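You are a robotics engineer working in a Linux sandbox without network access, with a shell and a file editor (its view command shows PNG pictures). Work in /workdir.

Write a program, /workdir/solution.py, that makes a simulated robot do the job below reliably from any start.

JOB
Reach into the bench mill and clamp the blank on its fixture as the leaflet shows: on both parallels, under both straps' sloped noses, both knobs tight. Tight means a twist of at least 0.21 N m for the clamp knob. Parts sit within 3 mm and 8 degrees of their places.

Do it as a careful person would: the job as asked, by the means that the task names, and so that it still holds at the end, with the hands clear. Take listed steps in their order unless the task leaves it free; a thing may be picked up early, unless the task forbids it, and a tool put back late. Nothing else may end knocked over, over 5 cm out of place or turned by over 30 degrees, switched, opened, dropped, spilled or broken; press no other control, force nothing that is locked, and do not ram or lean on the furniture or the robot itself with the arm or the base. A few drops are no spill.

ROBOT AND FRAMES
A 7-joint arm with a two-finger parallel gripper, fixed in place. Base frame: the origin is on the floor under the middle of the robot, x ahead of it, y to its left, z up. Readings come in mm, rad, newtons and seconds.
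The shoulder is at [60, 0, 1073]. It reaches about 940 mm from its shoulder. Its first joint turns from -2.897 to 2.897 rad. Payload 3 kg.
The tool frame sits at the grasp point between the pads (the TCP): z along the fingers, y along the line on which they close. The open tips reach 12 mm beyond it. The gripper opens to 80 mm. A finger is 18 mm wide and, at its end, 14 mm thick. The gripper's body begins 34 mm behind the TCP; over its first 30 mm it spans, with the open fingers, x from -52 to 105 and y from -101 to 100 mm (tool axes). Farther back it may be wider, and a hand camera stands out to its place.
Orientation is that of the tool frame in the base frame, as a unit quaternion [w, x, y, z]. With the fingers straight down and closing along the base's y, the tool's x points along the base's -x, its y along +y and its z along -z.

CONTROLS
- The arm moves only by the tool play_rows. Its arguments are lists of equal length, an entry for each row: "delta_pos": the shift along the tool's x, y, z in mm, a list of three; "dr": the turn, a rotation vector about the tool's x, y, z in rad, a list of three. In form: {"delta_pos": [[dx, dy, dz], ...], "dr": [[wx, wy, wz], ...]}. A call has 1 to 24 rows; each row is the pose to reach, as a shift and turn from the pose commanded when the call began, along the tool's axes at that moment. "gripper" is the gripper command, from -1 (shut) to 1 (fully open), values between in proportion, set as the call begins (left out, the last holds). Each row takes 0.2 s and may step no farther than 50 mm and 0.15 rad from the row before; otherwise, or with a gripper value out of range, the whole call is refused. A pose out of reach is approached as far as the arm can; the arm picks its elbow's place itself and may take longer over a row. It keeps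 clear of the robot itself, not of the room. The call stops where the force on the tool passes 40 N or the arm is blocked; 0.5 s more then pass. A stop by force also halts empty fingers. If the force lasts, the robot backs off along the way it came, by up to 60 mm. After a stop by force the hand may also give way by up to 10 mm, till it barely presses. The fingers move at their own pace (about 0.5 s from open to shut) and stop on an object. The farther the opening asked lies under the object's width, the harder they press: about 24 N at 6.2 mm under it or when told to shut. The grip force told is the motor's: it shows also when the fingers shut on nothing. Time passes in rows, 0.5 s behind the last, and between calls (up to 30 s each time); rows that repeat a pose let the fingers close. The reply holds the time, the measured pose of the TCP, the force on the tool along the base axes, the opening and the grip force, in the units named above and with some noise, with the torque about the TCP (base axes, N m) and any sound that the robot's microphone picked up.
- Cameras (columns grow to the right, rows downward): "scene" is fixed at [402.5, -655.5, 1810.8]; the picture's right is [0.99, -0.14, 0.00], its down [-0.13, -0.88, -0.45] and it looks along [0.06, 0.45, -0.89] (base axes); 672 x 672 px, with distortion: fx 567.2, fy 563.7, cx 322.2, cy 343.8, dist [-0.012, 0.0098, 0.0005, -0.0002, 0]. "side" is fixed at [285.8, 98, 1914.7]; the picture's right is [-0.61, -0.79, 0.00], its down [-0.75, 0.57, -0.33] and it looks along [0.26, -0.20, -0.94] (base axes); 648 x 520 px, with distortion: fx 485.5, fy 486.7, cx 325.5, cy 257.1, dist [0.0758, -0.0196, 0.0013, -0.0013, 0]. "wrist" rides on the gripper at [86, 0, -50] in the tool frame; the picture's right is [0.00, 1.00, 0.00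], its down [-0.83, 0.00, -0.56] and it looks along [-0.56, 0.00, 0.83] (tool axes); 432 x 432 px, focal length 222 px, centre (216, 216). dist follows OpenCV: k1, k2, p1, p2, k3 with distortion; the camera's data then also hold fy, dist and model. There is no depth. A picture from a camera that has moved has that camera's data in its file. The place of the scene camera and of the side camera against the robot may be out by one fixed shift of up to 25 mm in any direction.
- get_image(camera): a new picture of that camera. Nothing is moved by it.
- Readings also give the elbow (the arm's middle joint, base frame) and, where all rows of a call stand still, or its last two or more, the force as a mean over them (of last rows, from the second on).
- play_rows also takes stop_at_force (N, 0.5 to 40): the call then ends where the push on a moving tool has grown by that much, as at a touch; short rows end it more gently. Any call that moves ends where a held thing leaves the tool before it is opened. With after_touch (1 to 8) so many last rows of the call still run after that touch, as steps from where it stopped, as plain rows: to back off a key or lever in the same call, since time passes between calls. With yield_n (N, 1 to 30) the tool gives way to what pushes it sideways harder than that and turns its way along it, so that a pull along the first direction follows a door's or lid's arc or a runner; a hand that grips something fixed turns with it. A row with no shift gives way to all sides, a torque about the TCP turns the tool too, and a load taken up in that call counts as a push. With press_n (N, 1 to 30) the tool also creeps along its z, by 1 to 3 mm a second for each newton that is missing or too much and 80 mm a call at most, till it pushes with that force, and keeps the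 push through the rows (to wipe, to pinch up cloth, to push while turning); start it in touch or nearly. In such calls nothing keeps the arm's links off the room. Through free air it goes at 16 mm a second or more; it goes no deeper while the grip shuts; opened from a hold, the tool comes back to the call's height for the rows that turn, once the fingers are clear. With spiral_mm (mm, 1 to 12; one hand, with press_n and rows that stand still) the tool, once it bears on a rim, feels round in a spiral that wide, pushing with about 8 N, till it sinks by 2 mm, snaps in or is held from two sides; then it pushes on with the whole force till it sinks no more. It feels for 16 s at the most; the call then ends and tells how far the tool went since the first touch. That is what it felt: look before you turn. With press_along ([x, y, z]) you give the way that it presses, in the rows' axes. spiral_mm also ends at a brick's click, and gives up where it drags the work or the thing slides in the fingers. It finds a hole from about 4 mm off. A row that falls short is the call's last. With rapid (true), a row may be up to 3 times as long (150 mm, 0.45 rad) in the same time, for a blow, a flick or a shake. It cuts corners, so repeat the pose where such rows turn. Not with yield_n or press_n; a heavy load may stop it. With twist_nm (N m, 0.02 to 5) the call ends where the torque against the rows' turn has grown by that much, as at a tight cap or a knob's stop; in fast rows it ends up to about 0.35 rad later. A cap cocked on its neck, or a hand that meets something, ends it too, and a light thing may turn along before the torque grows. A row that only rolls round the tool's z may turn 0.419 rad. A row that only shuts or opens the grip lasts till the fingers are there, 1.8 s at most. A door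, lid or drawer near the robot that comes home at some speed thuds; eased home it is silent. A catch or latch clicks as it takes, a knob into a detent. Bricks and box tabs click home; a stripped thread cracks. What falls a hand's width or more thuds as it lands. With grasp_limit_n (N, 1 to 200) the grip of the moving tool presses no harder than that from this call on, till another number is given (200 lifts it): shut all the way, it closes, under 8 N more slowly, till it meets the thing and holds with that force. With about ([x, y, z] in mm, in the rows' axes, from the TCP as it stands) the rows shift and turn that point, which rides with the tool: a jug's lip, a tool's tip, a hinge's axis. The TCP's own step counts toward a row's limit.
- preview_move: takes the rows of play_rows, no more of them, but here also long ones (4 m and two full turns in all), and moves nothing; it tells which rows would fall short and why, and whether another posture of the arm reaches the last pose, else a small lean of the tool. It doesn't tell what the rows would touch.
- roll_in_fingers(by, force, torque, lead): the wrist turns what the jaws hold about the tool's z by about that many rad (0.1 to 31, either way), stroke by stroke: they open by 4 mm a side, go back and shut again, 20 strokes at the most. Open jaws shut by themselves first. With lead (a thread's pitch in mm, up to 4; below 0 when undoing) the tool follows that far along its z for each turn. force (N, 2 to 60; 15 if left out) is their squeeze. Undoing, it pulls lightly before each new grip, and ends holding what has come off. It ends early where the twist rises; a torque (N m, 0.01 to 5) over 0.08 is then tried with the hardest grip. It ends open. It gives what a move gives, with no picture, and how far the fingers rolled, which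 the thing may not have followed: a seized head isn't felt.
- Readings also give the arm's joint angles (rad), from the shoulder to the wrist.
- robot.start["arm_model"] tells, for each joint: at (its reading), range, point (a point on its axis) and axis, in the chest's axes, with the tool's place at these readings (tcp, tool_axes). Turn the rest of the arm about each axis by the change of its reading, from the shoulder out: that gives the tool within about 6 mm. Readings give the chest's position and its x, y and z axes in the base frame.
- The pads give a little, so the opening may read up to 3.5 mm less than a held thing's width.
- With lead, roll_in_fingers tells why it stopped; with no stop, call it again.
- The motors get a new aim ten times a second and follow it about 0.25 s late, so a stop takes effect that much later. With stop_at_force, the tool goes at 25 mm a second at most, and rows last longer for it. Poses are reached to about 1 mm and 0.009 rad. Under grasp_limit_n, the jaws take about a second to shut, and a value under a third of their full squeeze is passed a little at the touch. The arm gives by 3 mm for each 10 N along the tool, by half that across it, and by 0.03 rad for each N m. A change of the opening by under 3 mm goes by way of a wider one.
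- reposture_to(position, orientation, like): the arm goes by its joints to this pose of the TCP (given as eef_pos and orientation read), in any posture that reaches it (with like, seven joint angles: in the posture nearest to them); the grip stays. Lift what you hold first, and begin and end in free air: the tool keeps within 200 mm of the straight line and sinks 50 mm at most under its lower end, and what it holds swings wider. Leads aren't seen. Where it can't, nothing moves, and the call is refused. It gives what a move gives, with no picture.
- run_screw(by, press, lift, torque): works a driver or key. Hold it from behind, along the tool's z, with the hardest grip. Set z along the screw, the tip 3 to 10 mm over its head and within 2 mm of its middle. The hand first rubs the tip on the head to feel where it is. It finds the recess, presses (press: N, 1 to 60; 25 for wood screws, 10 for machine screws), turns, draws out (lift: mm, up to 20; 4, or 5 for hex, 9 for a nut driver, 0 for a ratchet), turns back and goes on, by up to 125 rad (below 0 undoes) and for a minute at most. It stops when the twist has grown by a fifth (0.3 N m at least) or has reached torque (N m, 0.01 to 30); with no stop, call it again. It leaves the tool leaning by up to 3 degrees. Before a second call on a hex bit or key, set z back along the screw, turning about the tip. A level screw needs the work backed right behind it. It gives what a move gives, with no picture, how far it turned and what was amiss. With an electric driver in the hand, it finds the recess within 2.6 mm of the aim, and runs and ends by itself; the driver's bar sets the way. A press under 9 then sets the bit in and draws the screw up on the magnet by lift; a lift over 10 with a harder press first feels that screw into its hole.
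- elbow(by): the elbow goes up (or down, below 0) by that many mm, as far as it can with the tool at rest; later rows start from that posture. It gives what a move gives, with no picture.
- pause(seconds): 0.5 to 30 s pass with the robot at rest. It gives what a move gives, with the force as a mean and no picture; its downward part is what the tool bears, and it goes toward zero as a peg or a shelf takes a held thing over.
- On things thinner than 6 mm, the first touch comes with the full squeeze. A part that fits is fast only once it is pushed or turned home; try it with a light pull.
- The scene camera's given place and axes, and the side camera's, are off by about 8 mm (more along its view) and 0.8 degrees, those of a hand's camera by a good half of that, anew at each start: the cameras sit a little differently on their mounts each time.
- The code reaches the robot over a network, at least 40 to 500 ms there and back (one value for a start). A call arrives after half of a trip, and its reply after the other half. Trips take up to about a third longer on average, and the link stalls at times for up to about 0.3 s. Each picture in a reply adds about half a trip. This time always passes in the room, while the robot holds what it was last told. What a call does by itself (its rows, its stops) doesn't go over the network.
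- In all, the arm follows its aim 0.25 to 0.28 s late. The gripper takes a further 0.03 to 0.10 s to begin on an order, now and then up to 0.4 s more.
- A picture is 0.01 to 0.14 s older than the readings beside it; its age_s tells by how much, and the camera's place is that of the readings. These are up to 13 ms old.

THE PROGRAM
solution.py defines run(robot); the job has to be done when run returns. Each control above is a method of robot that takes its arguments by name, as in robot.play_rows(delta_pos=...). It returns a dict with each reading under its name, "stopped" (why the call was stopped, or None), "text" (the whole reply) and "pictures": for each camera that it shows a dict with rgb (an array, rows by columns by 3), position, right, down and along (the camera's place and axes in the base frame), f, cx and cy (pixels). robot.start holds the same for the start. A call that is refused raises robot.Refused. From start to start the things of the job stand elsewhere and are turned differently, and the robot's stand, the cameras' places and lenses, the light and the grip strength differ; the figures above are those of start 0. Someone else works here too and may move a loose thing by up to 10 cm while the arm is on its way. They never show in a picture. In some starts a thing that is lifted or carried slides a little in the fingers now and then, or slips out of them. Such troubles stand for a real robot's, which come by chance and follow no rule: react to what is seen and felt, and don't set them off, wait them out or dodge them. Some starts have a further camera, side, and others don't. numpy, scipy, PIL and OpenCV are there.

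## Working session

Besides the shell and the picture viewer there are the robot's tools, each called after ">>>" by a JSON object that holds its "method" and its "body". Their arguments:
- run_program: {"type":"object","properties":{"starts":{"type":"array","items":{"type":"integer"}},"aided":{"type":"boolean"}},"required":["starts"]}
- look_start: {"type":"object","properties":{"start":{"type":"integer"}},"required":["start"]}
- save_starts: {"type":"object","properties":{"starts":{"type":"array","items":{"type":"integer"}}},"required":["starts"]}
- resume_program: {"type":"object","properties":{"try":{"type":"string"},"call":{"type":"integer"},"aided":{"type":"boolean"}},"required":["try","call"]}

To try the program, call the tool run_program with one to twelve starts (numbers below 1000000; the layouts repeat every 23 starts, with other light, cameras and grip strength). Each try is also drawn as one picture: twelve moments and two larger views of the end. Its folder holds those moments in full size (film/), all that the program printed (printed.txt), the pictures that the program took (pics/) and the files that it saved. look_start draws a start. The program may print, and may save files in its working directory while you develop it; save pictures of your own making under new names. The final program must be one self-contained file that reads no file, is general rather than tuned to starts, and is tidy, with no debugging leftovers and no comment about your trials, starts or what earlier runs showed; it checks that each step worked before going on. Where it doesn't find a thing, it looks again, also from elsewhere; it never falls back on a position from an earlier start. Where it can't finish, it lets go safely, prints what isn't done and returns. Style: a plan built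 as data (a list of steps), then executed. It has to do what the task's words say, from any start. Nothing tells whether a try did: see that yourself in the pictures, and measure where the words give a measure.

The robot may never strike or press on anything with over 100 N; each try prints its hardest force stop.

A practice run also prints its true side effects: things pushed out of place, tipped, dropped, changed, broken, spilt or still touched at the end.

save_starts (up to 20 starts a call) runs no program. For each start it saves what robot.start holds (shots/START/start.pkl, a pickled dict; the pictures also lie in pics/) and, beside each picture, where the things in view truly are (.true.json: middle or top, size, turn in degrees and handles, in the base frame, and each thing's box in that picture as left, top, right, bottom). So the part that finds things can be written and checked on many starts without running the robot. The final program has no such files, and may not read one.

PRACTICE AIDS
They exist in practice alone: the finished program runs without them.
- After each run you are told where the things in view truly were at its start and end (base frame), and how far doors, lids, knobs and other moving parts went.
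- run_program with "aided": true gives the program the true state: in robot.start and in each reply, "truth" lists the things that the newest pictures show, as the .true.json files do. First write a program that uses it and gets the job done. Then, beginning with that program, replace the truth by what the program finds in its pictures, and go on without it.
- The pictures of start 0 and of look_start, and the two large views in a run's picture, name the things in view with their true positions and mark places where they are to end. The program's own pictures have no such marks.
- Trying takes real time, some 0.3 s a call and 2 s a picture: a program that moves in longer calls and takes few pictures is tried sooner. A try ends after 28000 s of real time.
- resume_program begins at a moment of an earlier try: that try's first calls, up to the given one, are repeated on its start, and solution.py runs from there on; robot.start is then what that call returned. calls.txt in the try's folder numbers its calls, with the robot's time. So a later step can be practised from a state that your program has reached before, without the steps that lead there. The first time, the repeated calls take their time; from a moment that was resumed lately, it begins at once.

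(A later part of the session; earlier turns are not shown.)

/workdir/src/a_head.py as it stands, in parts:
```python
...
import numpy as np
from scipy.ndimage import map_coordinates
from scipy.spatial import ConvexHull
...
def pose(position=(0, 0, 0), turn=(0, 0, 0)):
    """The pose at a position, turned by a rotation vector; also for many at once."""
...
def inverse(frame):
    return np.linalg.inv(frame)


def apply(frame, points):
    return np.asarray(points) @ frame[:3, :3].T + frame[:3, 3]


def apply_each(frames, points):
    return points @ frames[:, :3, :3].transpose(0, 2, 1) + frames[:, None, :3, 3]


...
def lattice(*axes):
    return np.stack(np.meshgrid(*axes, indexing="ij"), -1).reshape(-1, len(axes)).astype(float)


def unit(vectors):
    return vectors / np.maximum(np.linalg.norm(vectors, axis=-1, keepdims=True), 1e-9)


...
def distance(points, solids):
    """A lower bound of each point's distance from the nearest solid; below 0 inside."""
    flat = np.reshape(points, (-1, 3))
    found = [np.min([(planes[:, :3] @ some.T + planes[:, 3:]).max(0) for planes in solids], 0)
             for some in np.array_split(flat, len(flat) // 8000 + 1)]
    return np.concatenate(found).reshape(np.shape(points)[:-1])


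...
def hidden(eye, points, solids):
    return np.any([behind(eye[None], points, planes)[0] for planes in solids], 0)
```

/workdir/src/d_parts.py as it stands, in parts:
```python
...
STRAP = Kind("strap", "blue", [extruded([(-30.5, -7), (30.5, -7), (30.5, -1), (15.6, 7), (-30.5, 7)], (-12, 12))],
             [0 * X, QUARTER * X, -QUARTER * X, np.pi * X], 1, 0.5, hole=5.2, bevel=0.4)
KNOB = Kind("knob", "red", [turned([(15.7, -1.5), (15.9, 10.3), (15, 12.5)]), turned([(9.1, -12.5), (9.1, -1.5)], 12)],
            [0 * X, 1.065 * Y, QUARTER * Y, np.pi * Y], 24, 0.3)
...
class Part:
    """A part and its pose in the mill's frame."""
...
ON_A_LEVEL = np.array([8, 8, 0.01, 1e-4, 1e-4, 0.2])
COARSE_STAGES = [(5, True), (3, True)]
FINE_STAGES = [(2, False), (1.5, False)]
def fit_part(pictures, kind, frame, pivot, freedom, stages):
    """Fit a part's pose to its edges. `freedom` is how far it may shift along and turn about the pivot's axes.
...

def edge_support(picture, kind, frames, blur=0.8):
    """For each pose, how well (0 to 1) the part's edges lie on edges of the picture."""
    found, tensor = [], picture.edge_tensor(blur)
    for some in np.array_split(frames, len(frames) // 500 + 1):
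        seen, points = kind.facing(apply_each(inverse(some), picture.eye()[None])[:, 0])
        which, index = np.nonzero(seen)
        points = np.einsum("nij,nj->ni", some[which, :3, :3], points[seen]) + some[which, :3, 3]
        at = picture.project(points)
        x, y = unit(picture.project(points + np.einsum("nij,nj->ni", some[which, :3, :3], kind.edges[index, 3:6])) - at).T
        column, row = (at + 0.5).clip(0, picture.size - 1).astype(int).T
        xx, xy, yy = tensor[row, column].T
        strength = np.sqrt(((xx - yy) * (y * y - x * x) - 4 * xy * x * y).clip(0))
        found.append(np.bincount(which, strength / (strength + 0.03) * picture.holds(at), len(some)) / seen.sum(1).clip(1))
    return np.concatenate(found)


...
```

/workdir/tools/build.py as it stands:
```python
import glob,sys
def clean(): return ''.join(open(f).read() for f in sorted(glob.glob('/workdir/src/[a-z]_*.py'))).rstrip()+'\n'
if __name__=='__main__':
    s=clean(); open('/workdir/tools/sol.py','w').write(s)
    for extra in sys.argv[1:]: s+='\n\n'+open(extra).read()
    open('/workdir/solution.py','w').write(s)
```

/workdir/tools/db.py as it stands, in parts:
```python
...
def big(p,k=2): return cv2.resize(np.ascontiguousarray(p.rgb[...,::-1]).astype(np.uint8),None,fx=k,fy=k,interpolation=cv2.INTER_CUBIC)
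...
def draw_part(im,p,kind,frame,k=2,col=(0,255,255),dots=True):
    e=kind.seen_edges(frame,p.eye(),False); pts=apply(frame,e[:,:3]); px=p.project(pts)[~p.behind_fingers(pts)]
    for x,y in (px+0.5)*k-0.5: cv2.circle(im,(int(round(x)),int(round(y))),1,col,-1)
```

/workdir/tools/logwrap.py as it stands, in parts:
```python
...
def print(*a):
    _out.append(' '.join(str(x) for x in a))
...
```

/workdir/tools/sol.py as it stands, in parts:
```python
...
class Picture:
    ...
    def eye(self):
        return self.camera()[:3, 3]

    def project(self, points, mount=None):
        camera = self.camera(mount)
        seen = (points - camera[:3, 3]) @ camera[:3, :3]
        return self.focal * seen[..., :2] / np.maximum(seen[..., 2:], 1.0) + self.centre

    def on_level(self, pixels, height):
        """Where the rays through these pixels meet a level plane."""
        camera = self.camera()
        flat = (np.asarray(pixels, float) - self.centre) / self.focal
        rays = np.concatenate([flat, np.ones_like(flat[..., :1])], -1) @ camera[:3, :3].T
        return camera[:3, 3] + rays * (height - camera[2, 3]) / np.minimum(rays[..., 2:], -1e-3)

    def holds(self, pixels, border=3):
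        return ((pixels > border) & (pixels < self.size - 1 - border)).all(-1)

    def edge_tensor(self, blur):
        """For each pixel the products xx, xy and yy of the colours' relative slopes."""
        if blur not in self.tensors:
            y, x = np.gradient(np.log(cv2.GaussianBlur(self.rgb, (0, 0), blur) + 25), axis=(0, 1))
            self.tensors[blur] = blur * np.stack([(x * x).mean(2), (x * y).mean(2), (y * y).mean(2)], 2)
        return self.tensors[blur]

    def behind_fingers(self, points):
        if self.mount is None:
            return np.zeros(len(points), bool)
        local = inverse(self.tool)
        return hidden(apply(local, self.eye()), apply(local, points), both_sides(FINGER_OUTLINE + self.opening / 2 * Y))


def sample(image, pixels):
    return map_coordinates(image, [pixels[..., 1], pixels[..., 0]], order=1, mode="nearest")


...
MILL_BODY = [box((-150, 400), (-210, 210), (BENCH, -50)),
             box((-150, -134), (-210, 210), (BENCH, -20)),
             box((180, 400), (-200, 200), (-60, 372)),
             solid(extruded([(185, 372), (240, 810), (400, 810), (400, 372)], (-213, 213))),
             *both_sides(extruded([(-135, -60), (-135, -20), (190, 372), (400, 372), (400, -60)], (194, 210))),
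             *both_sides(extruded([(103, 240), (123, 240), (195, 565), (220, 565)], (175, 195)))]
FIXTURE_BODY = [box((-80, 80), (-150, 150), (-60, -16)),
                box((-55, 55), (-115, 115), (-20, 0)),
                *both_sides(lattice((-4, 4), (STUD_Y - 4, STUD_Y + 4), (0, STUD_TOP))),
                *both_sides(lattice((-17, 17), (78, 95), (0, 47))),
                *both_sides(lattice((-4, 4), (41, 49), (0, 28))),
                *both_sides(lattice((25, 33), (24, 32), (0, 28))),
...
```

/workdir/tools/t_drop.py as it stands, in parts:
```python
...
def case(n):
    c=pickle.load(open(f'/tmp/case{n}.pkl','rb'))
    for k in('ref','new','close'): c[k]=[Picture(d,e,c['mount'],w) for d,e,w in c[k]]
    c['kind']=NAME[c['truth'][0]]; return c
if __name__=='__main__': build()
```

View /workdir/view/a.png

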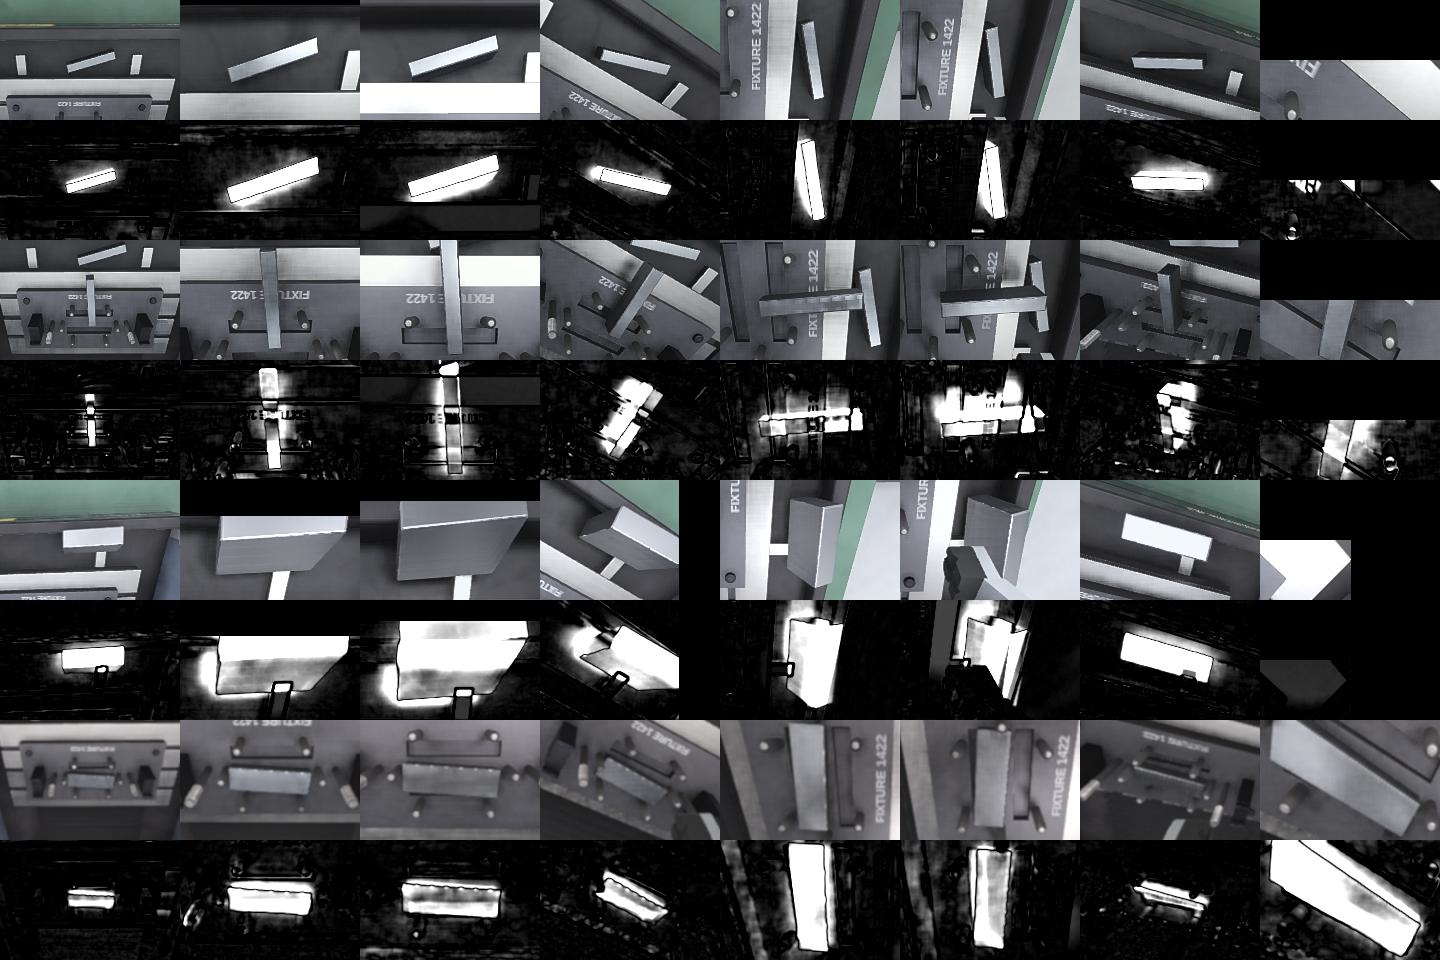

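```bash
cd /workdir && cat > src/e_fallen.py <<'E'
# ------------------------------------------------------------------------- parts that lie any way at all

def changes(picture, before, level):
    """For each pixel from 0 to 1 whether it differs from an earlier picture taken from the same place."""
    pixels = lattice((60, 370), (60, 260)).astype(np.float32)
    warp = cv2.getPerspectiveTransform(before.project(picture.on_level(pixels, level)).astype(np.float32), pixels)
    now, then = (np.log(cv2.GaussianBlur(rgb, (0, 0), 0.8) + 20) for rgb in
                 (picture.rgb, cv2.warpPerspective(before.rgb, warp, picture.size, borderMode=cv2.BORDER_REPLICATE)))
    then += np.median((now - then)[::4, ::4], axis=(0, 1))
    beyond = np.maximum(now - cv2.dilate(then, np.ones((3, 3))), cv2.erode(then, np.ones((3, 3))) - now)
    return np.clip((beyond.max(2) - 0.03) / 0.1, 0, 1)


def agreement(clues, mill, spots, solids):
    """How far the pictures agree (-1 to 1) that a thing fills each spot. A clue is a picture and its evidence."""
    total, count = np.zeros((2, len(spots)))
    for picture, evidence in clues:
        pixels = picture.project(apply(mill, spots))
        seen = np.flatnonzero(picture.holds(pixels))
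        seen = seen[~hidden(apply(inverse(mill), picture.eye()), spots[seen], solids)]
        seen = seen[~picture.behind_fingers(apply(mill, spots[seen]))]
        value = sample(evidence, pixels[seen])
        total[seen] += value
        count[seen] += abs(value)
    return np.where(distance(spots, solids) > -1, total / (count + 1), -1)


def evolve(frames, score, spreads, count, random):
    """Improve poses by jolting the best of them at random, by one spread (mm) after the other."""
    for spread in spreads:
        best = frames[np.argsort(-score(frames))[:count // 12]]
        jolts = random.normal(size=(2, count, 3)) * random.uniform(0, spread, (2, count, 1))
        frames = np.concatenate([best, best[random.integers(len(best), size=count)] @ pose(jolts[0], jolts[1] / (10, 25, 25))])
    return frames[np.argsort(-score(frames))]


def look_alikes(kind, frame):
    """The pose, and the poses in which the part has much the same outline."""
    turns = {STRAP: np.pi * np.eye(3), KNOB: [np.pi * X]}.get(kind, [])
    return frame @ pose(turn=[0 * X, *turns])


def sharpen(pictures, kind, frames, spreads, count, gates=None):
    """The pose near these at which the part's edges fit the pictures best, and the share of them found."""
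    random = np.random.default_rng(0)
    for spread in spreads:
        def score(poses):
            return sum(edge_support(picture, kind, poses, max(0.8, spread / 2), gate) for picture, gate in zip(pictures, gates or [1] * len(pictures)))

        frames = evolve(frames, score, [spread], count, random)
    return fit_part(pictures, kind, frames[0], frames[0], ANY_WAY, FINE_STAGES)


def find_fallen(clues, mill, kind, region, solids):
    """The part in any pose within a region (its two far corners), if the clues show it there."""
    axes = [np.arange(low, high, 7.0) for low, high in zip(*region)]
    spots = lattice(*axes)
    filling = agreement(clues, mill, spots, solids).clip(0) ** 2
    filling = gaussian_filter(filling.reshape([len(axis) for axis in axes]), 1.3, mode="constant").ravel()
    if filling.max() < 0.02:
        return None
    corner = spots[filling.argmax()] - 75
    spots = corner + 3 * lattice(*[range(51)] * 3)
    filling = agreement(clues, mill, spots, solids)
    inner = lattice(*(np.linspace(-half, half, int(half / 5) + 2) * (1 - 2 / half) for half in kind.half))
    inner = inner[distance(inner, kind.solids[:1]) < 0]
    shell = kind.points[::2] + 6 * unit(kind.points[::2] / kind.half ** 2)

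    def score(frames):
        inside, outside = (filling.reshape(51, 51, 51)[tuple(((apply_each(frames, points) - corner) / 3 + 0.5).astype(int).clip(0, 50).T)]
                           for points in (inner, shell))
        return inside.mean(0) - 0.4 * outside.clip(0).mean(0)

    random = np.random.default_rng(0)
    weights = filling.clip(0) ** 3
    frames = pose(random.choice(spots, 20000, p=weights / weights.sum()), Rotation.random(20000, random).as_rotvec())
    frames = evolve(frames, score, (6, 4), 9000, random)[:1500]
    points = apply(frames[0], inner)
    clues = sorted(clues, key=lambda clue: -agreement([clue], mill, points, solids).mean() / np.linalg.norm(apply(mill, points[0]) - clue[0].eye()) ** 0.5)[:5]
    pictures, gates = [picture for picture, _ in clues], [cv2.dilate((evidence >= 0).astype(np.float32), np.ones((5, 5))) for _, evidence in clues]
    frame, share = sharpen(pictures, kind, mill @ frames, (5, 4, 3, 2, 1), 1200, gates)
    return Part(kind, inverse(mill) @ frame, share), pictures


E
python3 - <<'E'
def sub(f,a,b,n=1):
    s=open(f).read(); assert a in s,(f,a); open(f,'w').write(s.replace(a,b) if n==0 else s.replace(a,b,n))
sub('src/a_head.py','import map_coordinates','import gaussian_filter, map_coordinates')
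f='src/d_parts.py'
sub(f,'frames, blur=0.8):','frames, blur=0.8, gate=1):')
sub(f,'picture.edge_tensor(blur)','picture.edge_tensor(blur) * np.atleast_3d(gate)')
sub(f,'COARSE_STAGES = ','ANY_WAY = np.array([2, 2, 2, 0.05, 0.05, 0.05])\nCOARSE_STAGES = ')
E
python3 tools/build.py; cd tools; export OMP_NUM_THREADS=1 OPENBLAS_NUM_THREADS=1
cat > t_fall.py <<'E'
from t_drop import *
import time
def clues_of(c):
    k=c['kind']; out=[]
    for p,b in zip(c['new'],c['ref']):
        e=changes(p,b,c['mill'][2,3]-20) if k.colour=='steel' else p.likeness[k.colour]
        out.append((p,2*e-1))
    return out
def err(c,F):
    return (F[:3,3]-c['truth'][1]).round(1),round(np.degrees(np.arccos(abs(F[2,2]) if c['kind'].colour=='steel' else F[2,2]))),c['truth'][3],round((np.degrees(np.arctan2(F[1,0],F[0,0]))-c['truth'][2]+90)%180-90)
def one(n):
    c=case(n); t=time.time(); k=c['kind']
    r=find_fallen(clues_of(c),c['mill'],k,((-140,-194,-48),(220,195,90)),MILL_BODY[:2]+MILL_BODY[4:6]+FIXTURE_BODY[:2])
    if r is None: return f'{n} none',None
    P,pics=r; s=f'{n} {k.name} {P.score:.2f} {err(c,P.frame)} {time.time()-t:.0f}s'
    pics=c['close']+pics[:2]
    R=[sharpen(pics,k,F[None],(3,2,1),300) for F in look_alikes(k,c['mill']@P.frame)]; F,sh=max(R,key=lambda r:r[1])
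    s+=f' | {[round(float(r[1]),2) for r in R]} {err(c,inverse(c["mill"])@F)} {time.time()-t:.0f}s'
    p=pics[0]; im=big(p,1.5); draw_part(im,p,k,F,1.5); u=(1.5*p.project(F[:3,3])).clip(0,640).astype(int)
    return s,np.pad(im,((130,130),(130,130),(0,0)))[u[1]:u[1]+260,u[0]:u[0]+260]
if __name__=='__main__':
    from multiprocessing import Pool
    ims=[]
    for s,im in Pool(2).imap(one,eval(sys.argv[1])): print(s.replace('array',''),flush=True); ims+=[im] if im is not None else []
    ims+=[0*ims[0]]*(-len(ims)%5); cv2.imwrite('/workdir/view/a.png',np.vstack([np.hstack(ims[i:i+5]) for i in range(0,len(ims),5)]))
E
timeout 550 python3 t_fall.py "range(14)"
```

```text
0 parallel 0.60 (([-0.2, -0.1, -1.2]), 0, 0.0, -1) 4s | [0.62] (([-0.3, -0.1, -0.2]), 1, 0.0, 0) 4s
1 parallel 0.71 (([ 0.3,  0.4, -0.9]), 1, 0.0, 0) 4s | [0.65] (([-0. ,  0.3, -0.8]), 1, 0.0, 0) 4s
2 blank 0.77 (([ 0.9, -0.2, -1.3]), 44, 44.0, 1) 4s | [0.78] (([ 0.7, -0.4, -0.6]), 44, 44.0, 1) 5s
3 strap 0.73 (([ 0.3,  0.3, -0.1]), 30, 30.0, -1) 4s | [0.75, 0.56, 0.63, 0.52] (([ 0. , -0. ,  0.3]), 30, 30.0, -1) 6s
4 knob 0.61 (([0.3, 0.2, 0.1]), 2, 0.0, 3) 3s | [0.73, 0.28] (([0.1, 0.1, 0.4]), 1, 0.0, 2) 4s
5 parallel 0.52 (([ 0.5,  0.2, -0.5]), 3, 0.0, -1) 4s | [0.5] (([0.4, 0.3, 0.1]), 3, 0.0, 0) 4s
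6 blank 0.89 (([-0. ,  0.3,  0.1]), 67, 67.0, 0) 4s | [0.81] (([0.1, 0.2, 0.2]), 67, 67.0, 0) 5s
7 parallel 0.47 (([-1.5, -0.1,  1.1]), 75, 90.0, 1) 4s | [0.45] (([-0.9,  0.2, -0.2]), 87, 90.0, -1) 4s
8 strap 0.54 (([-0.7,  0.6, -1.5]), 171, 8.0, 0) 4s | [0.53, 0.43, 0.6, 0.54] (([-0.9,  0.4, -0.8]), 8, 8.0, 0) 5s
9 knob 0.68 (([ 1. , -0.3, -0.8]), 62, 61.0, 34) 3s | [0.61, 0.31] (([0.9, 0.1, 0.1]), 61, 61.0, 34) 3s
10 parallel 0.53 (([ 1. , -0.2,  0. ]), 1, 0.0, 0) 4s | [0.53] (([ 0.5, -0.2,  0.3]), 0, 0.0, 0) 4s
11 strap 0.73 (([-0.4,  0.3,  0.4]), 1, 0.0, -1) 4s | [0.76, 0.65, 0.67, 0.58] (([-0.5,  0.3,  0.3]), 1, 0.0, 0) 6s
12 knob 0.58 (([-1.1, -0.3, -9.9]), 4, 180.0, -41) 4s | [0.56, 0.55] (([-0.1, -0.2, -9.1]), 2, 180.0, -40) 4s
13 parallel 0.66 (([ 0.2,  0. , -0.9]), 1, 0.0, 0) 4s | [0.58] (([ 0.2, -0.2, -0.6]), 2, 0.0, 0) 5s
```

View /workdir/view/a.png

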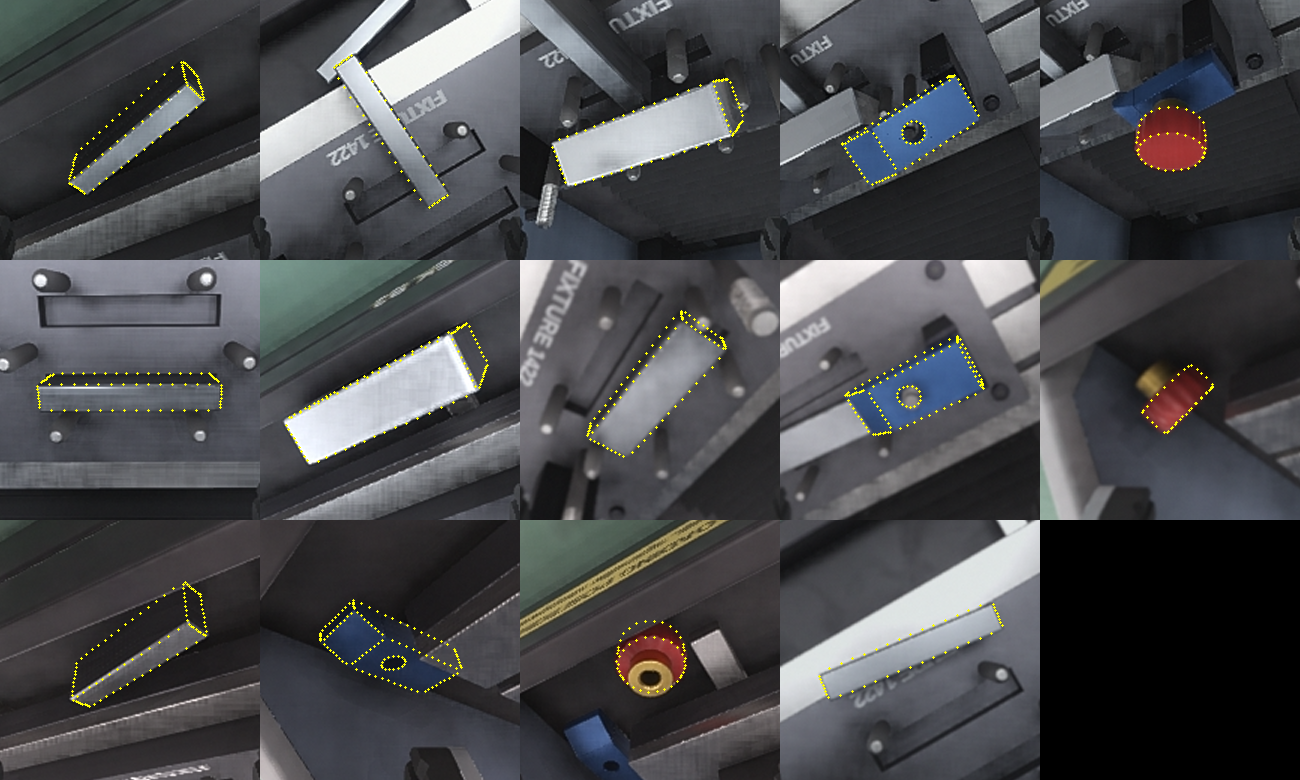

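```bash
cd /workdir; wc -l src/*.py; cat src/a_head.py src/b_camera.py src/c_mill.py
```

```text
  146 src/a_head.py
  121 src/b_camera.py
  168 src/c_mill.py
  257 src/d_parts.py
  197 src/e_arm.py
   84 src/e_fallen.py
  289 src/f_plan.py
  136 src/g_cell.py
  123 src/h_sight.py
  214 src/i_job.py
 1735 total
"""Clamp a blank on the fixture of a bench mill: two parallels, the blank, two straps, two knobs.

Lengths are in mm, angles in rad, poses are 4 x 4 matrices. The mill's frame has its origin in the
middle of the fixture plate's top, x into the mill, y to the left and z up.
"""
import contextlib
import heapq
import itertools
from dataclasses import dataclass, replace

import cv2
import numpy as np
from scipy.ndimage import gaussian_filter, map_coordinates
from scipy.spatial import ConvexHull
from scipy.spatial.transform import Rotation

X, Y, Z = np.eye(3)
QUARTER = np.pi / 2

BENCH_HEIGHT = 740.0
BENCH = -100.0
STUD_Y, STUD_TOP = 62.0, 60.0
POCKET_X = 17.0


class Trouble(Exception):
    """A step did not work out."""


class Lost(Exception):
    """The held part has left the fingers."""


# ---------------------------------------------------------------------------------------------- poses

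def pose(position=(0, 0, 0), turn=(0, 0, 0)):
    """The pose at a position, turned by a rotation vector; also for many at once."""
    position, turn = np.broadcast_arrays(np.asarray(position, float), np.asarray(turn, float))
    result = np.tile(np.eye(4), position.shape[:-1] + (1, 1))
    result[..., :3, :3] = Rotation.from_rotvec(turn.copy()).as_matrix()
    result[..., :3, 3] = position
    return result


def about(axis, angle):
    return pose(turn=np.multiply.outer(angle, axis))


def inverse(frame):
    return np.linalg.inv(frame)


def apply(frame, points):
    return np.asarray(points) @ frame[:3, :3].T + frame[:3, 3]


def apply_each(frames, points):
    return points @ frames[:, :3, :3].transpose(0, 2, 1) + frames[:, None, :3, 3]


def turn_of(frame):
    return Rotation.from_matrix(frame[:3, :3]).as_rotvec()


def shifted(frame, shift):
    return pose(shift) @ frame


def apart(first, second):
    """The distance and the angle between two poses."""
    step = inverse(first) @ second
    return np.linalg.norm(step[:3, 3]), np.linalg.norm(turn_of(step))


def shares_of(step, shares):
    """Poses that lie these shares of the way along a step."""
    return pose(np.outer(shares, step[:3, 3]), np.outer(shares, turn_of(step)))


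def hand_pose(position, heading, pitch=0.0, roll=0.0):
    """Fingers down with the camera facing along heading; a pitch above 0 swings the tips that way."""
    return pose(position) @ about(Z, heading) @ about(Y, np.pi - pitch) @ about(X, roll)


def lattice(*axes):
    return np.stack(np.meshgrid(*axes, indexing="ij"), -1).reshape(-1, len(axes)).astype(float)


def unit(vectors):
    return vectors / np.maximum(np.linalg.norm(vectors, axis=-1, keepdims=True), 1e-9)


def direction(angle):
    return np.stack([np.cos(angle), np.sin(angle), np.zeros_like(angle)], -1)


def box_points(xs, ys, zs, spacing):
    """Points on the surface of a box."""
    points = lattice(*(np.linspace(*span, int(np.ceil(abs(span[1] - span[0]) / spacing)) + 1) for span in (xs, ys, zs)))
    return points[((points == points.min(0)) | (points == points.max(0))).any(1)]


def extruded(outline, ys):
    return np.array([(x, y, z) for x, z in outline for y in ys], float)


def turned(outline, count=24):
    """The corners of a round body with this outline of radii and heights."""
    angles = np.arange(count) * 2 * np.pi / count
    return np.array([radius * direction(angle) + height * Z for radius, height in outline for angle in angles])


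def solid(points):
    """A convex solid as its planes."""
    return np.unique(ConvexHull(points).equations.round(6), axis=0)


def box(xs, ys, zs):
    return solid(lattice(xs, ys, zs))


def both_sides(points):
    return [solid(np.multiply(points, (1, side, 1))) for side in (1, -1)]


def distance(points, solids):
    """A lower bound of each point's distance from the nearest solid; below 0 inside."""
    flat = np.reshape(points, (-1, 3))
    found = [np.min([(planes[:, :3] @ some.T + planes[:, 3:]).max(0) for planes in solids], 0)
             for some in np.array_split(flat, len(flat) // 8000 + 1)]
    return np.concatenate(found).reshape(np.shape(points)[:-1])


def behind(eyes, points, planes):
    """For each eye and point, whether the solid is in the way."""
    near = planes[:, :3] @ points.T + planes[:, 3:]
    far = (eyes @ planes[:, :3].T + planes[:, 3])[:, :, None]
    crossing = near / (near - far + 1e-9)
    enters = np.where(near > 0, np.where(far > 0, 2, crossing), 0).max(1)
    return enters < np.where((near <= 0) & (far > 0), crossing, 1).min(1)


def hidden(eye, points, solids):
    return np.any([behind(eye[None], points, planes)[0] for planes in solids], 0)


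# ------------------------------------------------------------------------------------------- pictures

CAMERA_IN_TOOL = pose((86.2, 0, -50.2), -0.5974 * Y) @ pose(turn=QUARTER * Z)
MOUNT_SPREAD = np.array([5, 5, 5, 0.01, 0.01, 0.01])
FINGER_ROW = 275
FINGER_OUTLINE = np.vstack([lattice((-10, 10), (0.3, 15), (-10, 13)), lattice((-12, 12), (6, 30), [-40])])


class Picture:
    """A picture with its camera. The hand camera's pose is the tool's, corrected by `mount`."""

    def __init__(self, data, tool_position=None, mount=None, opening=0.0):
        self.rgb = np.asarray(data["rgb"], np.float32)[..., :3]
        self.grey = cv2.GaussianBlur(self.rgb.mean(2), (0, 0), 0.6)
        colour = cv2.GaussianBlur(self.rgb, (0, 0), 0.8) + 4
        red, green, blue = np.moveaxis(colour / colour.mean(2, keepdims=True), 2, 0)
        self.greenness = green - (red + blue) / 2
        self.likeness = {"red": np.clip((red - green - 0.3) / 0.5, 0, 1), "blue": np.clip((blue - green - 0.1) / 0.2, 0, 1)}
        self.likeness["steel"] = np.clip((0.16 - self.greenness) / 0.11, 0, 1) * (1 - sum(self.likeness.values())).clip(0)
        self.focal = np.array([data["f"], data.get("fy", data["f"])], float)
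        self.centre = np.array([data["cx"], data["cy"]], float)
        self.size = np.array(self.grey.shape[::-1])
        self.mount, self.opening, self.tensors = mount, opening, {}
        axes = Rotation.from_matrix(np.array([data["right"], data["down"], data["along"]], float).T)
        self.given = pose(data["position"], axes.as_rotvec())
        if mount is not None:
            self.tool = self.given @ inverse(CAMERA_IN_TOOL)
            self.tool[:3, 3] = tool_position
            self.given = self.tool @ CAMERA_IN_TOOL

    def camera(self, mount=None):
        mount = self.mount if mount is None else mount
        return self.given if mount is None else self.given @ pose(mount[:3], mount[3:])

    def eye(self):
        return self.camera()[:3, 3]

    def project(self, points, mount=None):
        camera = self.camera(mount)
        seen = (points - camera[:3, 3]) @ camera[:3, :3]
        return self.focal * seen[..., :2] / np.maximum(seen[..., 2:], 1.0) + self.centre

    def on_level(self, pixels, height):
        """Where the rays through these pixels meet a level plane."""
        camera = self.camera()
        flat = (np.asarray(pixels, float) - self.centre) / self.focal
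        rays = np.concatenate([flat, np.ones_like(flat[..., :1])], -1) @ camera[:3, :3].T
        return camera[:3, 3] + rays * (height - camera[2, 3]) / np.minimum(rays[..., 2:], -1e-3)

    def holds(self, pixels, border=3):
        return ((pixels > border) & (pixels < self.size - 1 - border)).all(-1)

    def edge_tensor(self, blur):
        """For each pixel the products xx, xy and yy of the colours' relative slopes."""
        if blur not in self.tensors:
            y, x = np.gradient(np.log(cv2.GaussianBlur(self.rgb, (0, 0), blur) + 25), axis=(0, 1))
            self.tensors[blur] = blur * np.stack([(x * x).mean(2), (x * y).mean(2), (y * y).mean(2)], 2)
        return self.tensors[blur]

    def behind_fingers(self, points):
        if self.mount is None:
            return np.zeros(len(points), bool)
        local = inverse(self.tool)
        return hidden(apply(local, self.eye()), apply(local, points), both_sides(FINGER_OUTLINE + self.opening / 2 * Y))


def sample(image, pixels):
    return map_coordinates(image, [pixels[..., 1], pixels[..., 0]], order=1, mode="nearest")


def line_edge(start, end, bright, count):
    """Edge samples, one row each: the point, the edge's direction and the way to its brighter side."""
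    start, end = np.asarray(start, float), np.asarray(end, float)
    share = (np.arange(count)[:, None] + 1) / (count + 1)
    return np.hstack([start + share * (end - start), np.tile([*unit(end - start), *bright], (count, 1))])


def circle_edge(centre, radius, bright_outside, count):
    angle = np.arange(count) * 2 * np.pi / count
    out = np.c_[np.cos(angle), np.sin(angle), 0 * angle]
    return np.hstack([centre + radius * out, np.cross(Z, out), out if bright_outside else -out])


def edge_pixels(picture, frame, edges):
    """The samples in the picture: their pixels, and the directions across and along them."""
    at, ahead, aside = (picture.project(apply(frame, edges[:, :3] + 0.1 * step))
                        for step in (0, edges[:, 3:6], edges[:, 6:9]))
    along = unit(ahead - at)
    across = np.c_[-along[:, 1], along[:, 0]]
    return at, across * np.where(((aside - at) * across).sum(1, keepdims=True) < 0, -1, 1), along


def profiles(image, at, across, along, reach):
    """The image's slope across each sample, in half pixels from -reach to reach."""
    offsets = np.arange(-reach - 0.5, reach + 0.6, 0.5)
    line = at[:, None] + offsets[:, None] * across[:, None]
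    value = np.mean([sample(image, line + side * along[:, None]) for side in (-0.7, 0, 0.7)], 0)
    return value[:, 2:] - value[:, :-2]


def steepest(slopes, floor):
    """The offset of each profile's peak in pixels, and whether it is a clear one."""
    rows, middle = np.arange(len(slopes)), slopes.shape[1] // 2
    peak = np.clip(slopes.argmax(1), 1, slopes.shape[1] - 2)
    before, top, after = (slopes[rows, peak + step] for step in (-1, 0, 1))
    fine = np.clip((before - after) / (2 * np.minimum(before - 2 * top + after, -1e-6)), -1, 1)
    return (peak - middle + fine) / 2, (top >= before) & (top >= after) & (top > floor)


def robust_fit(misses, guess, prior, spread, scale, rounds=4):
    """Gauss-Newton with Cauchy weights. `misses` gives pixel errors; `spread` weighs the prior."""
    values = np.array(guess, float)
    for _ in range(rounds):
        miss = misses(values)
        slope = np.array([misses(values + step) - miss for step in np.diag(spread) * 1e-3]).T * 1e3
        weight = 1 / (1 + (miss / scale) ** 2)
        normal = slope.T @ (slope * weight[:, None]) + np.eye(len(values))
        values -= spread * np.linalg.solve(normal, slope.T @ (weight * miss) + (values - prior) / spread)
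    return values


# --------------------------------------------------------------------------------- finding the fixture

HOUSING = solid(extruded([(-150, -90), (-150, -20), (-134, -20), (190, 372), (400, 372), (400, -90)], (-210, 210)))
AROUND_MILL = np.vstack([lattice(range(-190, 200, 55), [-330, -245, 245, 330], [BENCH]),
                         lattice([-195, -165], range(-200, 201, 50), [BENCH])])
NOT_BENCH = np.vstack([lattice(range(-130, 390, 100), [-200, 200], [-90]),
                       lattice([-135], range(-200, 201, 50), [-90, -45]),
                       lattice([-250], range(-400, 401, 100), [BENCH]),
                       [[x, y, 1.2 * x + 128] for x in (-80, 0, 80, 160) for y in (-200, 200)]])
DARK_IN_MILL = np.vstack([lattice([-140], range(-200, 201, 50), [-40]),
                          lattice([-110, 110, 170], [-160, -45, 45, 160], [-55])])


def spread_out(places, points):
    """The points of the mill's frame in the base frame, for each place (x, y, z, yaw) of the mill."""
    cos, sin = np.cos(places[:, 3:]), np.sin(places[:, 3:])
    x, y, z = points.T
    return np.stack([cos * x - sin * y, sin * x + cos * y, z + 0 * cos], -1) + places[:, None, :3]


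def mill_scorer(picture):
    """A function that rates places of the mill: green bench around it, none on it, and dark within."""
    green, bright = picture.greenness > 0.11, picture.grey
    level = np.median(bright[green]) if green.any() else 120
    green &= bright > 0.35 * level
    green, dark = (cv2.GaussianBlur(mask.astype(np.float32), (0, 0), 4)
                   for mask in (green, (bright < 0.72 * level) & ~green))

    def look(places, points, image):
        pixels = picture.project(spread_out(places, points))
        inside = picture.holds(pixels, 0)
        pixels = np.where(inside[..., None], pixels + 0.5, 0).astype(int)
        return image[pixels[..., 1], pixels[..., 0]], inside

    def score(places):
        offset = picture.eye() - places[:, :3]
        cos, sin = np.cos(places[:, 3]), np.sin(places[:, 3])
        eyes = np.c_[cos * offset[:, 0] + sin * offset[:, 1], cos * offset[:, 1] - sin * offset[:, 0], offset[:, 2]]
        value, inside = look(places, AROUND_MILL, green)
        total = ((1.3 * value - 0.3) * (inside & ~behind(eyes, AROUND_MILL, HOUSING))).sum(1)
        value, inside = look(places, NOT_BENCH, green)
        total -= 2 * (value * inside).sum(1)
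        value, inside = look(places, DARK_IN_MILL, dark)
        return total + ((1.3 * value - 0.3) * inside).sum(1)

    return score


def rough_mill_place(pictures):
    """The mill's place (x, y, z, yaw) to a few cm, or None where no place stands out."""
    scorers = [mill_scorer(picture) for picture in pictures]

    def score(places):
        return np.concatenate([sum(scorer(some) for scorer in scorers)
                               for some in np.array_split(places, len(places) // 2000 + 1)])

    places = lattice(range(-600, 1000, 30), range(-990, 1000, 30), [BENCH_HEIGHT - BENCH],
                     np.radians(range(-70, 71, 5)))
    places = places[abs(np.hypot(places[:, 0], places[:, 1]) - 690) < 310]
    places[:, 3] += np.arctan2(places[:, 1], places[:, 0])
    scores = score(places)
    best = places[scores.argmax()]
    rival = scores[np.hypot(*(places - best)[:, :2].T) > 120].max()
    near = best + lattice(range(-40, 41, 5), range(-40, 41, 5), [0], np.radians(range(-6, 7)))
    scores = score(near)
    if scores.max() < max(20, 1.25 * rival):
        return None
    return np.average(near, axis=0, weights=np.exp(scores - scores.max()))


def fixture_edges(eye, fine):
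    """The edges of the table and plate, and if `fine` of the pockets, pins and studs, seen from eye."""
    edges = []
    for out, side in ((X, Y), (-X, Y), (Y, X), (-Y, X)):
        count = 40 if side is Y else 20
        middle, half = out * (80, 150, 0) - 16 * Z, side * (80, 150, 0)
        edges.append(line_edge(middle - half, middle + half, -out, count))
        middle, half = out * (55, 115, 0), side * (55, 115, 0)
        beyond = (eye - middle) @ out
        if not 0 < beyond < 0.2 * eye[2]:
            edges.append(line_edge(middle - half, middle + half, -out if beyond > 0 else out, count))
        for pocket in (POCKET_X * X, -POCKET_X * X) if fine else ():
            middle, half = pocket + out * (6.7, 38.8, 0), side * (6.7, 38.8, 0)
            if (middle - eye) @ out > 0.15 * eye[2]:
                edges.append(line_edge(middle - half, middle + half, out, 20 if side is Y else 5))
    if fine:
        pins = np.vstack([lattice([-28.7, 28.7], [-28, 28], [28]), lattice([0], [-44.7, 44.7], [28])])
        edges += [circle_edge(pin, 2.0, False, 10) for pin in pins]
        edges += [circle_edge(np.array([0, y, STUD_TOP]), 3.0, False, 16) for y in (-STUD_Y, STUD_Y)]
    return np.vstack(edges)


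def mill_pose(place):
    return pose(place[:3], place[3] * Z)


def search_fixture(picture, place, span, yaw_span):
    """The place near a given one at which the outlines of the table and plate meet the most contrast."""
    edges = fixture_edges(apply(inverse(mill_pose(place)), picture.eye()), False)[::2]
    across = edge_pixels(picture, mill_pose(place), edges)[1]
    grain = np.linalg.norm(picture.eye() - place[:3]) / picture.focal[0]
    soft = cv2.GaussianBlur(np.log(picture.grey + 20), (0, 0), 1.3)
    slope_y, slope_x = np.gradient(soft)
    steps = np.arange(-span, span + 1, 2 * grain)
    turns = np.arange(-yaw_span, yaw_span + 0.001, 0.015)
    best = []
    for rise, turn in itertools.product((-8, -4, 0, 4, 8), turns):
        places = place + lattice(steps, steps, [rise], [turn])
        pixels = picture.project(spread_out(places, edges[:, :3]))
        usable = picture.holds(pixels) & (pixels[..., 1] < FINGER_ROW)
        column, row = np.moveaxis(np.where(usable[..., None], pixels + 0.5, 0).astype(int), -1, 0)
        slope = slope_x[row, column] * across[:, 0] + slope_y[row, column] * across[:, 1]
        scores = (np.clip(slope, -0.02, 0.08) * usable).sum(1)
        best.append((scores.max(), places[scores.argmax()]))
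    return max(best, key=lambda entry: entry[0])[1]


def match_fixture(picture, place, reach, fine):
    """Model points, the pixels where the picture shows them, their normals, and the share found."""
    frame = mill_pose(place)
    edges = fixture_edges(apply(inverse(frame), picture.eye()), fine)
    at, across, along = edge_pixels(picture, frame, edges)
    offset, clear = steepest(profiles(picture.grey, at, across, along, reach), 2.0)
    usable = picture.holds(at) & (at[:, 1] < FINGER_ROW)
    keep = clear & usable
    share = (keep & (abs(offset) < 0.8)).sum() / max(usable.sum(), 60)
    return edges[keep, :3], (at + offset[:, None] * across)[keep], across[keep], share


def fit_fixture(pictures, places, mount):
    """Fit the mill's place and the hand camera's mount (changed in place) to all pictures at once.

    `places` are first guesses, one for each picture. Gives the place and each picture's share of
    edges that lie where the fit puts them.
    """
    place = places[-1]
    for stage, (reach, fine) in enumerate(((4, False), (3, False), (2, True), (1.5, True))):
        found = [match_fixture(picture, guess if stage == 0 else place, reach, fine)
                 for picture, guess in zip(pictures, places)]

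        def misses(values):
            frame = mill_pose(values[6:])
            return np.concatenate([((picture.project(apply(frame, points), values[:6]) - pixels) * across).sum(1)
                                   for picture, (points, pixels, across, _) in zip(pictures, found)])

        values = np.r_[mount, place]
        for scale in (6, 1.5) if stage == 0 else (0.4,):
            values = robust_fit(misses, values, np.r_[np.zeros(6), place], np.r_[MOUNT_SPREAD, 20, 20, 20, 0.1], scale)
        mount[:], place = values[:6], values[6:]
    return place, [match_fixture(picture, place, 2, True)[3] for picture in pictures]


LEAFLET_WIDTH, LEAFLET_SLOPE = 440.0, np.array([138, 0, 266])
LEAFLET_BODY = extruded([(-8, 0), (132, 272), (270, 0)], (-10, LEAFLET_WIDTH + 10))


def find_leaflet(picture, mill, otherwise):
    """The leaflet's stand as a solid in the mill's frame, if the picture shows it."""
    rim = [(0, y, 0) for y in range(10, 400, 25)] + [share * LEAFLET_SLOPE for share in (0.05, 0.1, 0.15, 0.2, 0.25)]
    inward = np.array([0.03 * LEAFLET_SLOPE] * 16 + [8 * Y] * 5)
    places = lattice(range(120, 300, 6), range(220, 400, 6), [BENCH], np.radians(range(0, 46, 2)))
    green = cv2.GaussianBlur((picture.greenness > 0.11).astype(np.float32), (0, 0), 1.5)
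    inside, outside = (sample(green, picture.project(apply(mill, spread_out(places, rim + side * inward))))
                       for side in (1, -1))
    scores = (outside - inside).mean(1)
    return solid(apply(mill_pose(places[scores.argmax()]), LEAFLET_BODY)) if scores.max() > 0.5 else otherwise
```

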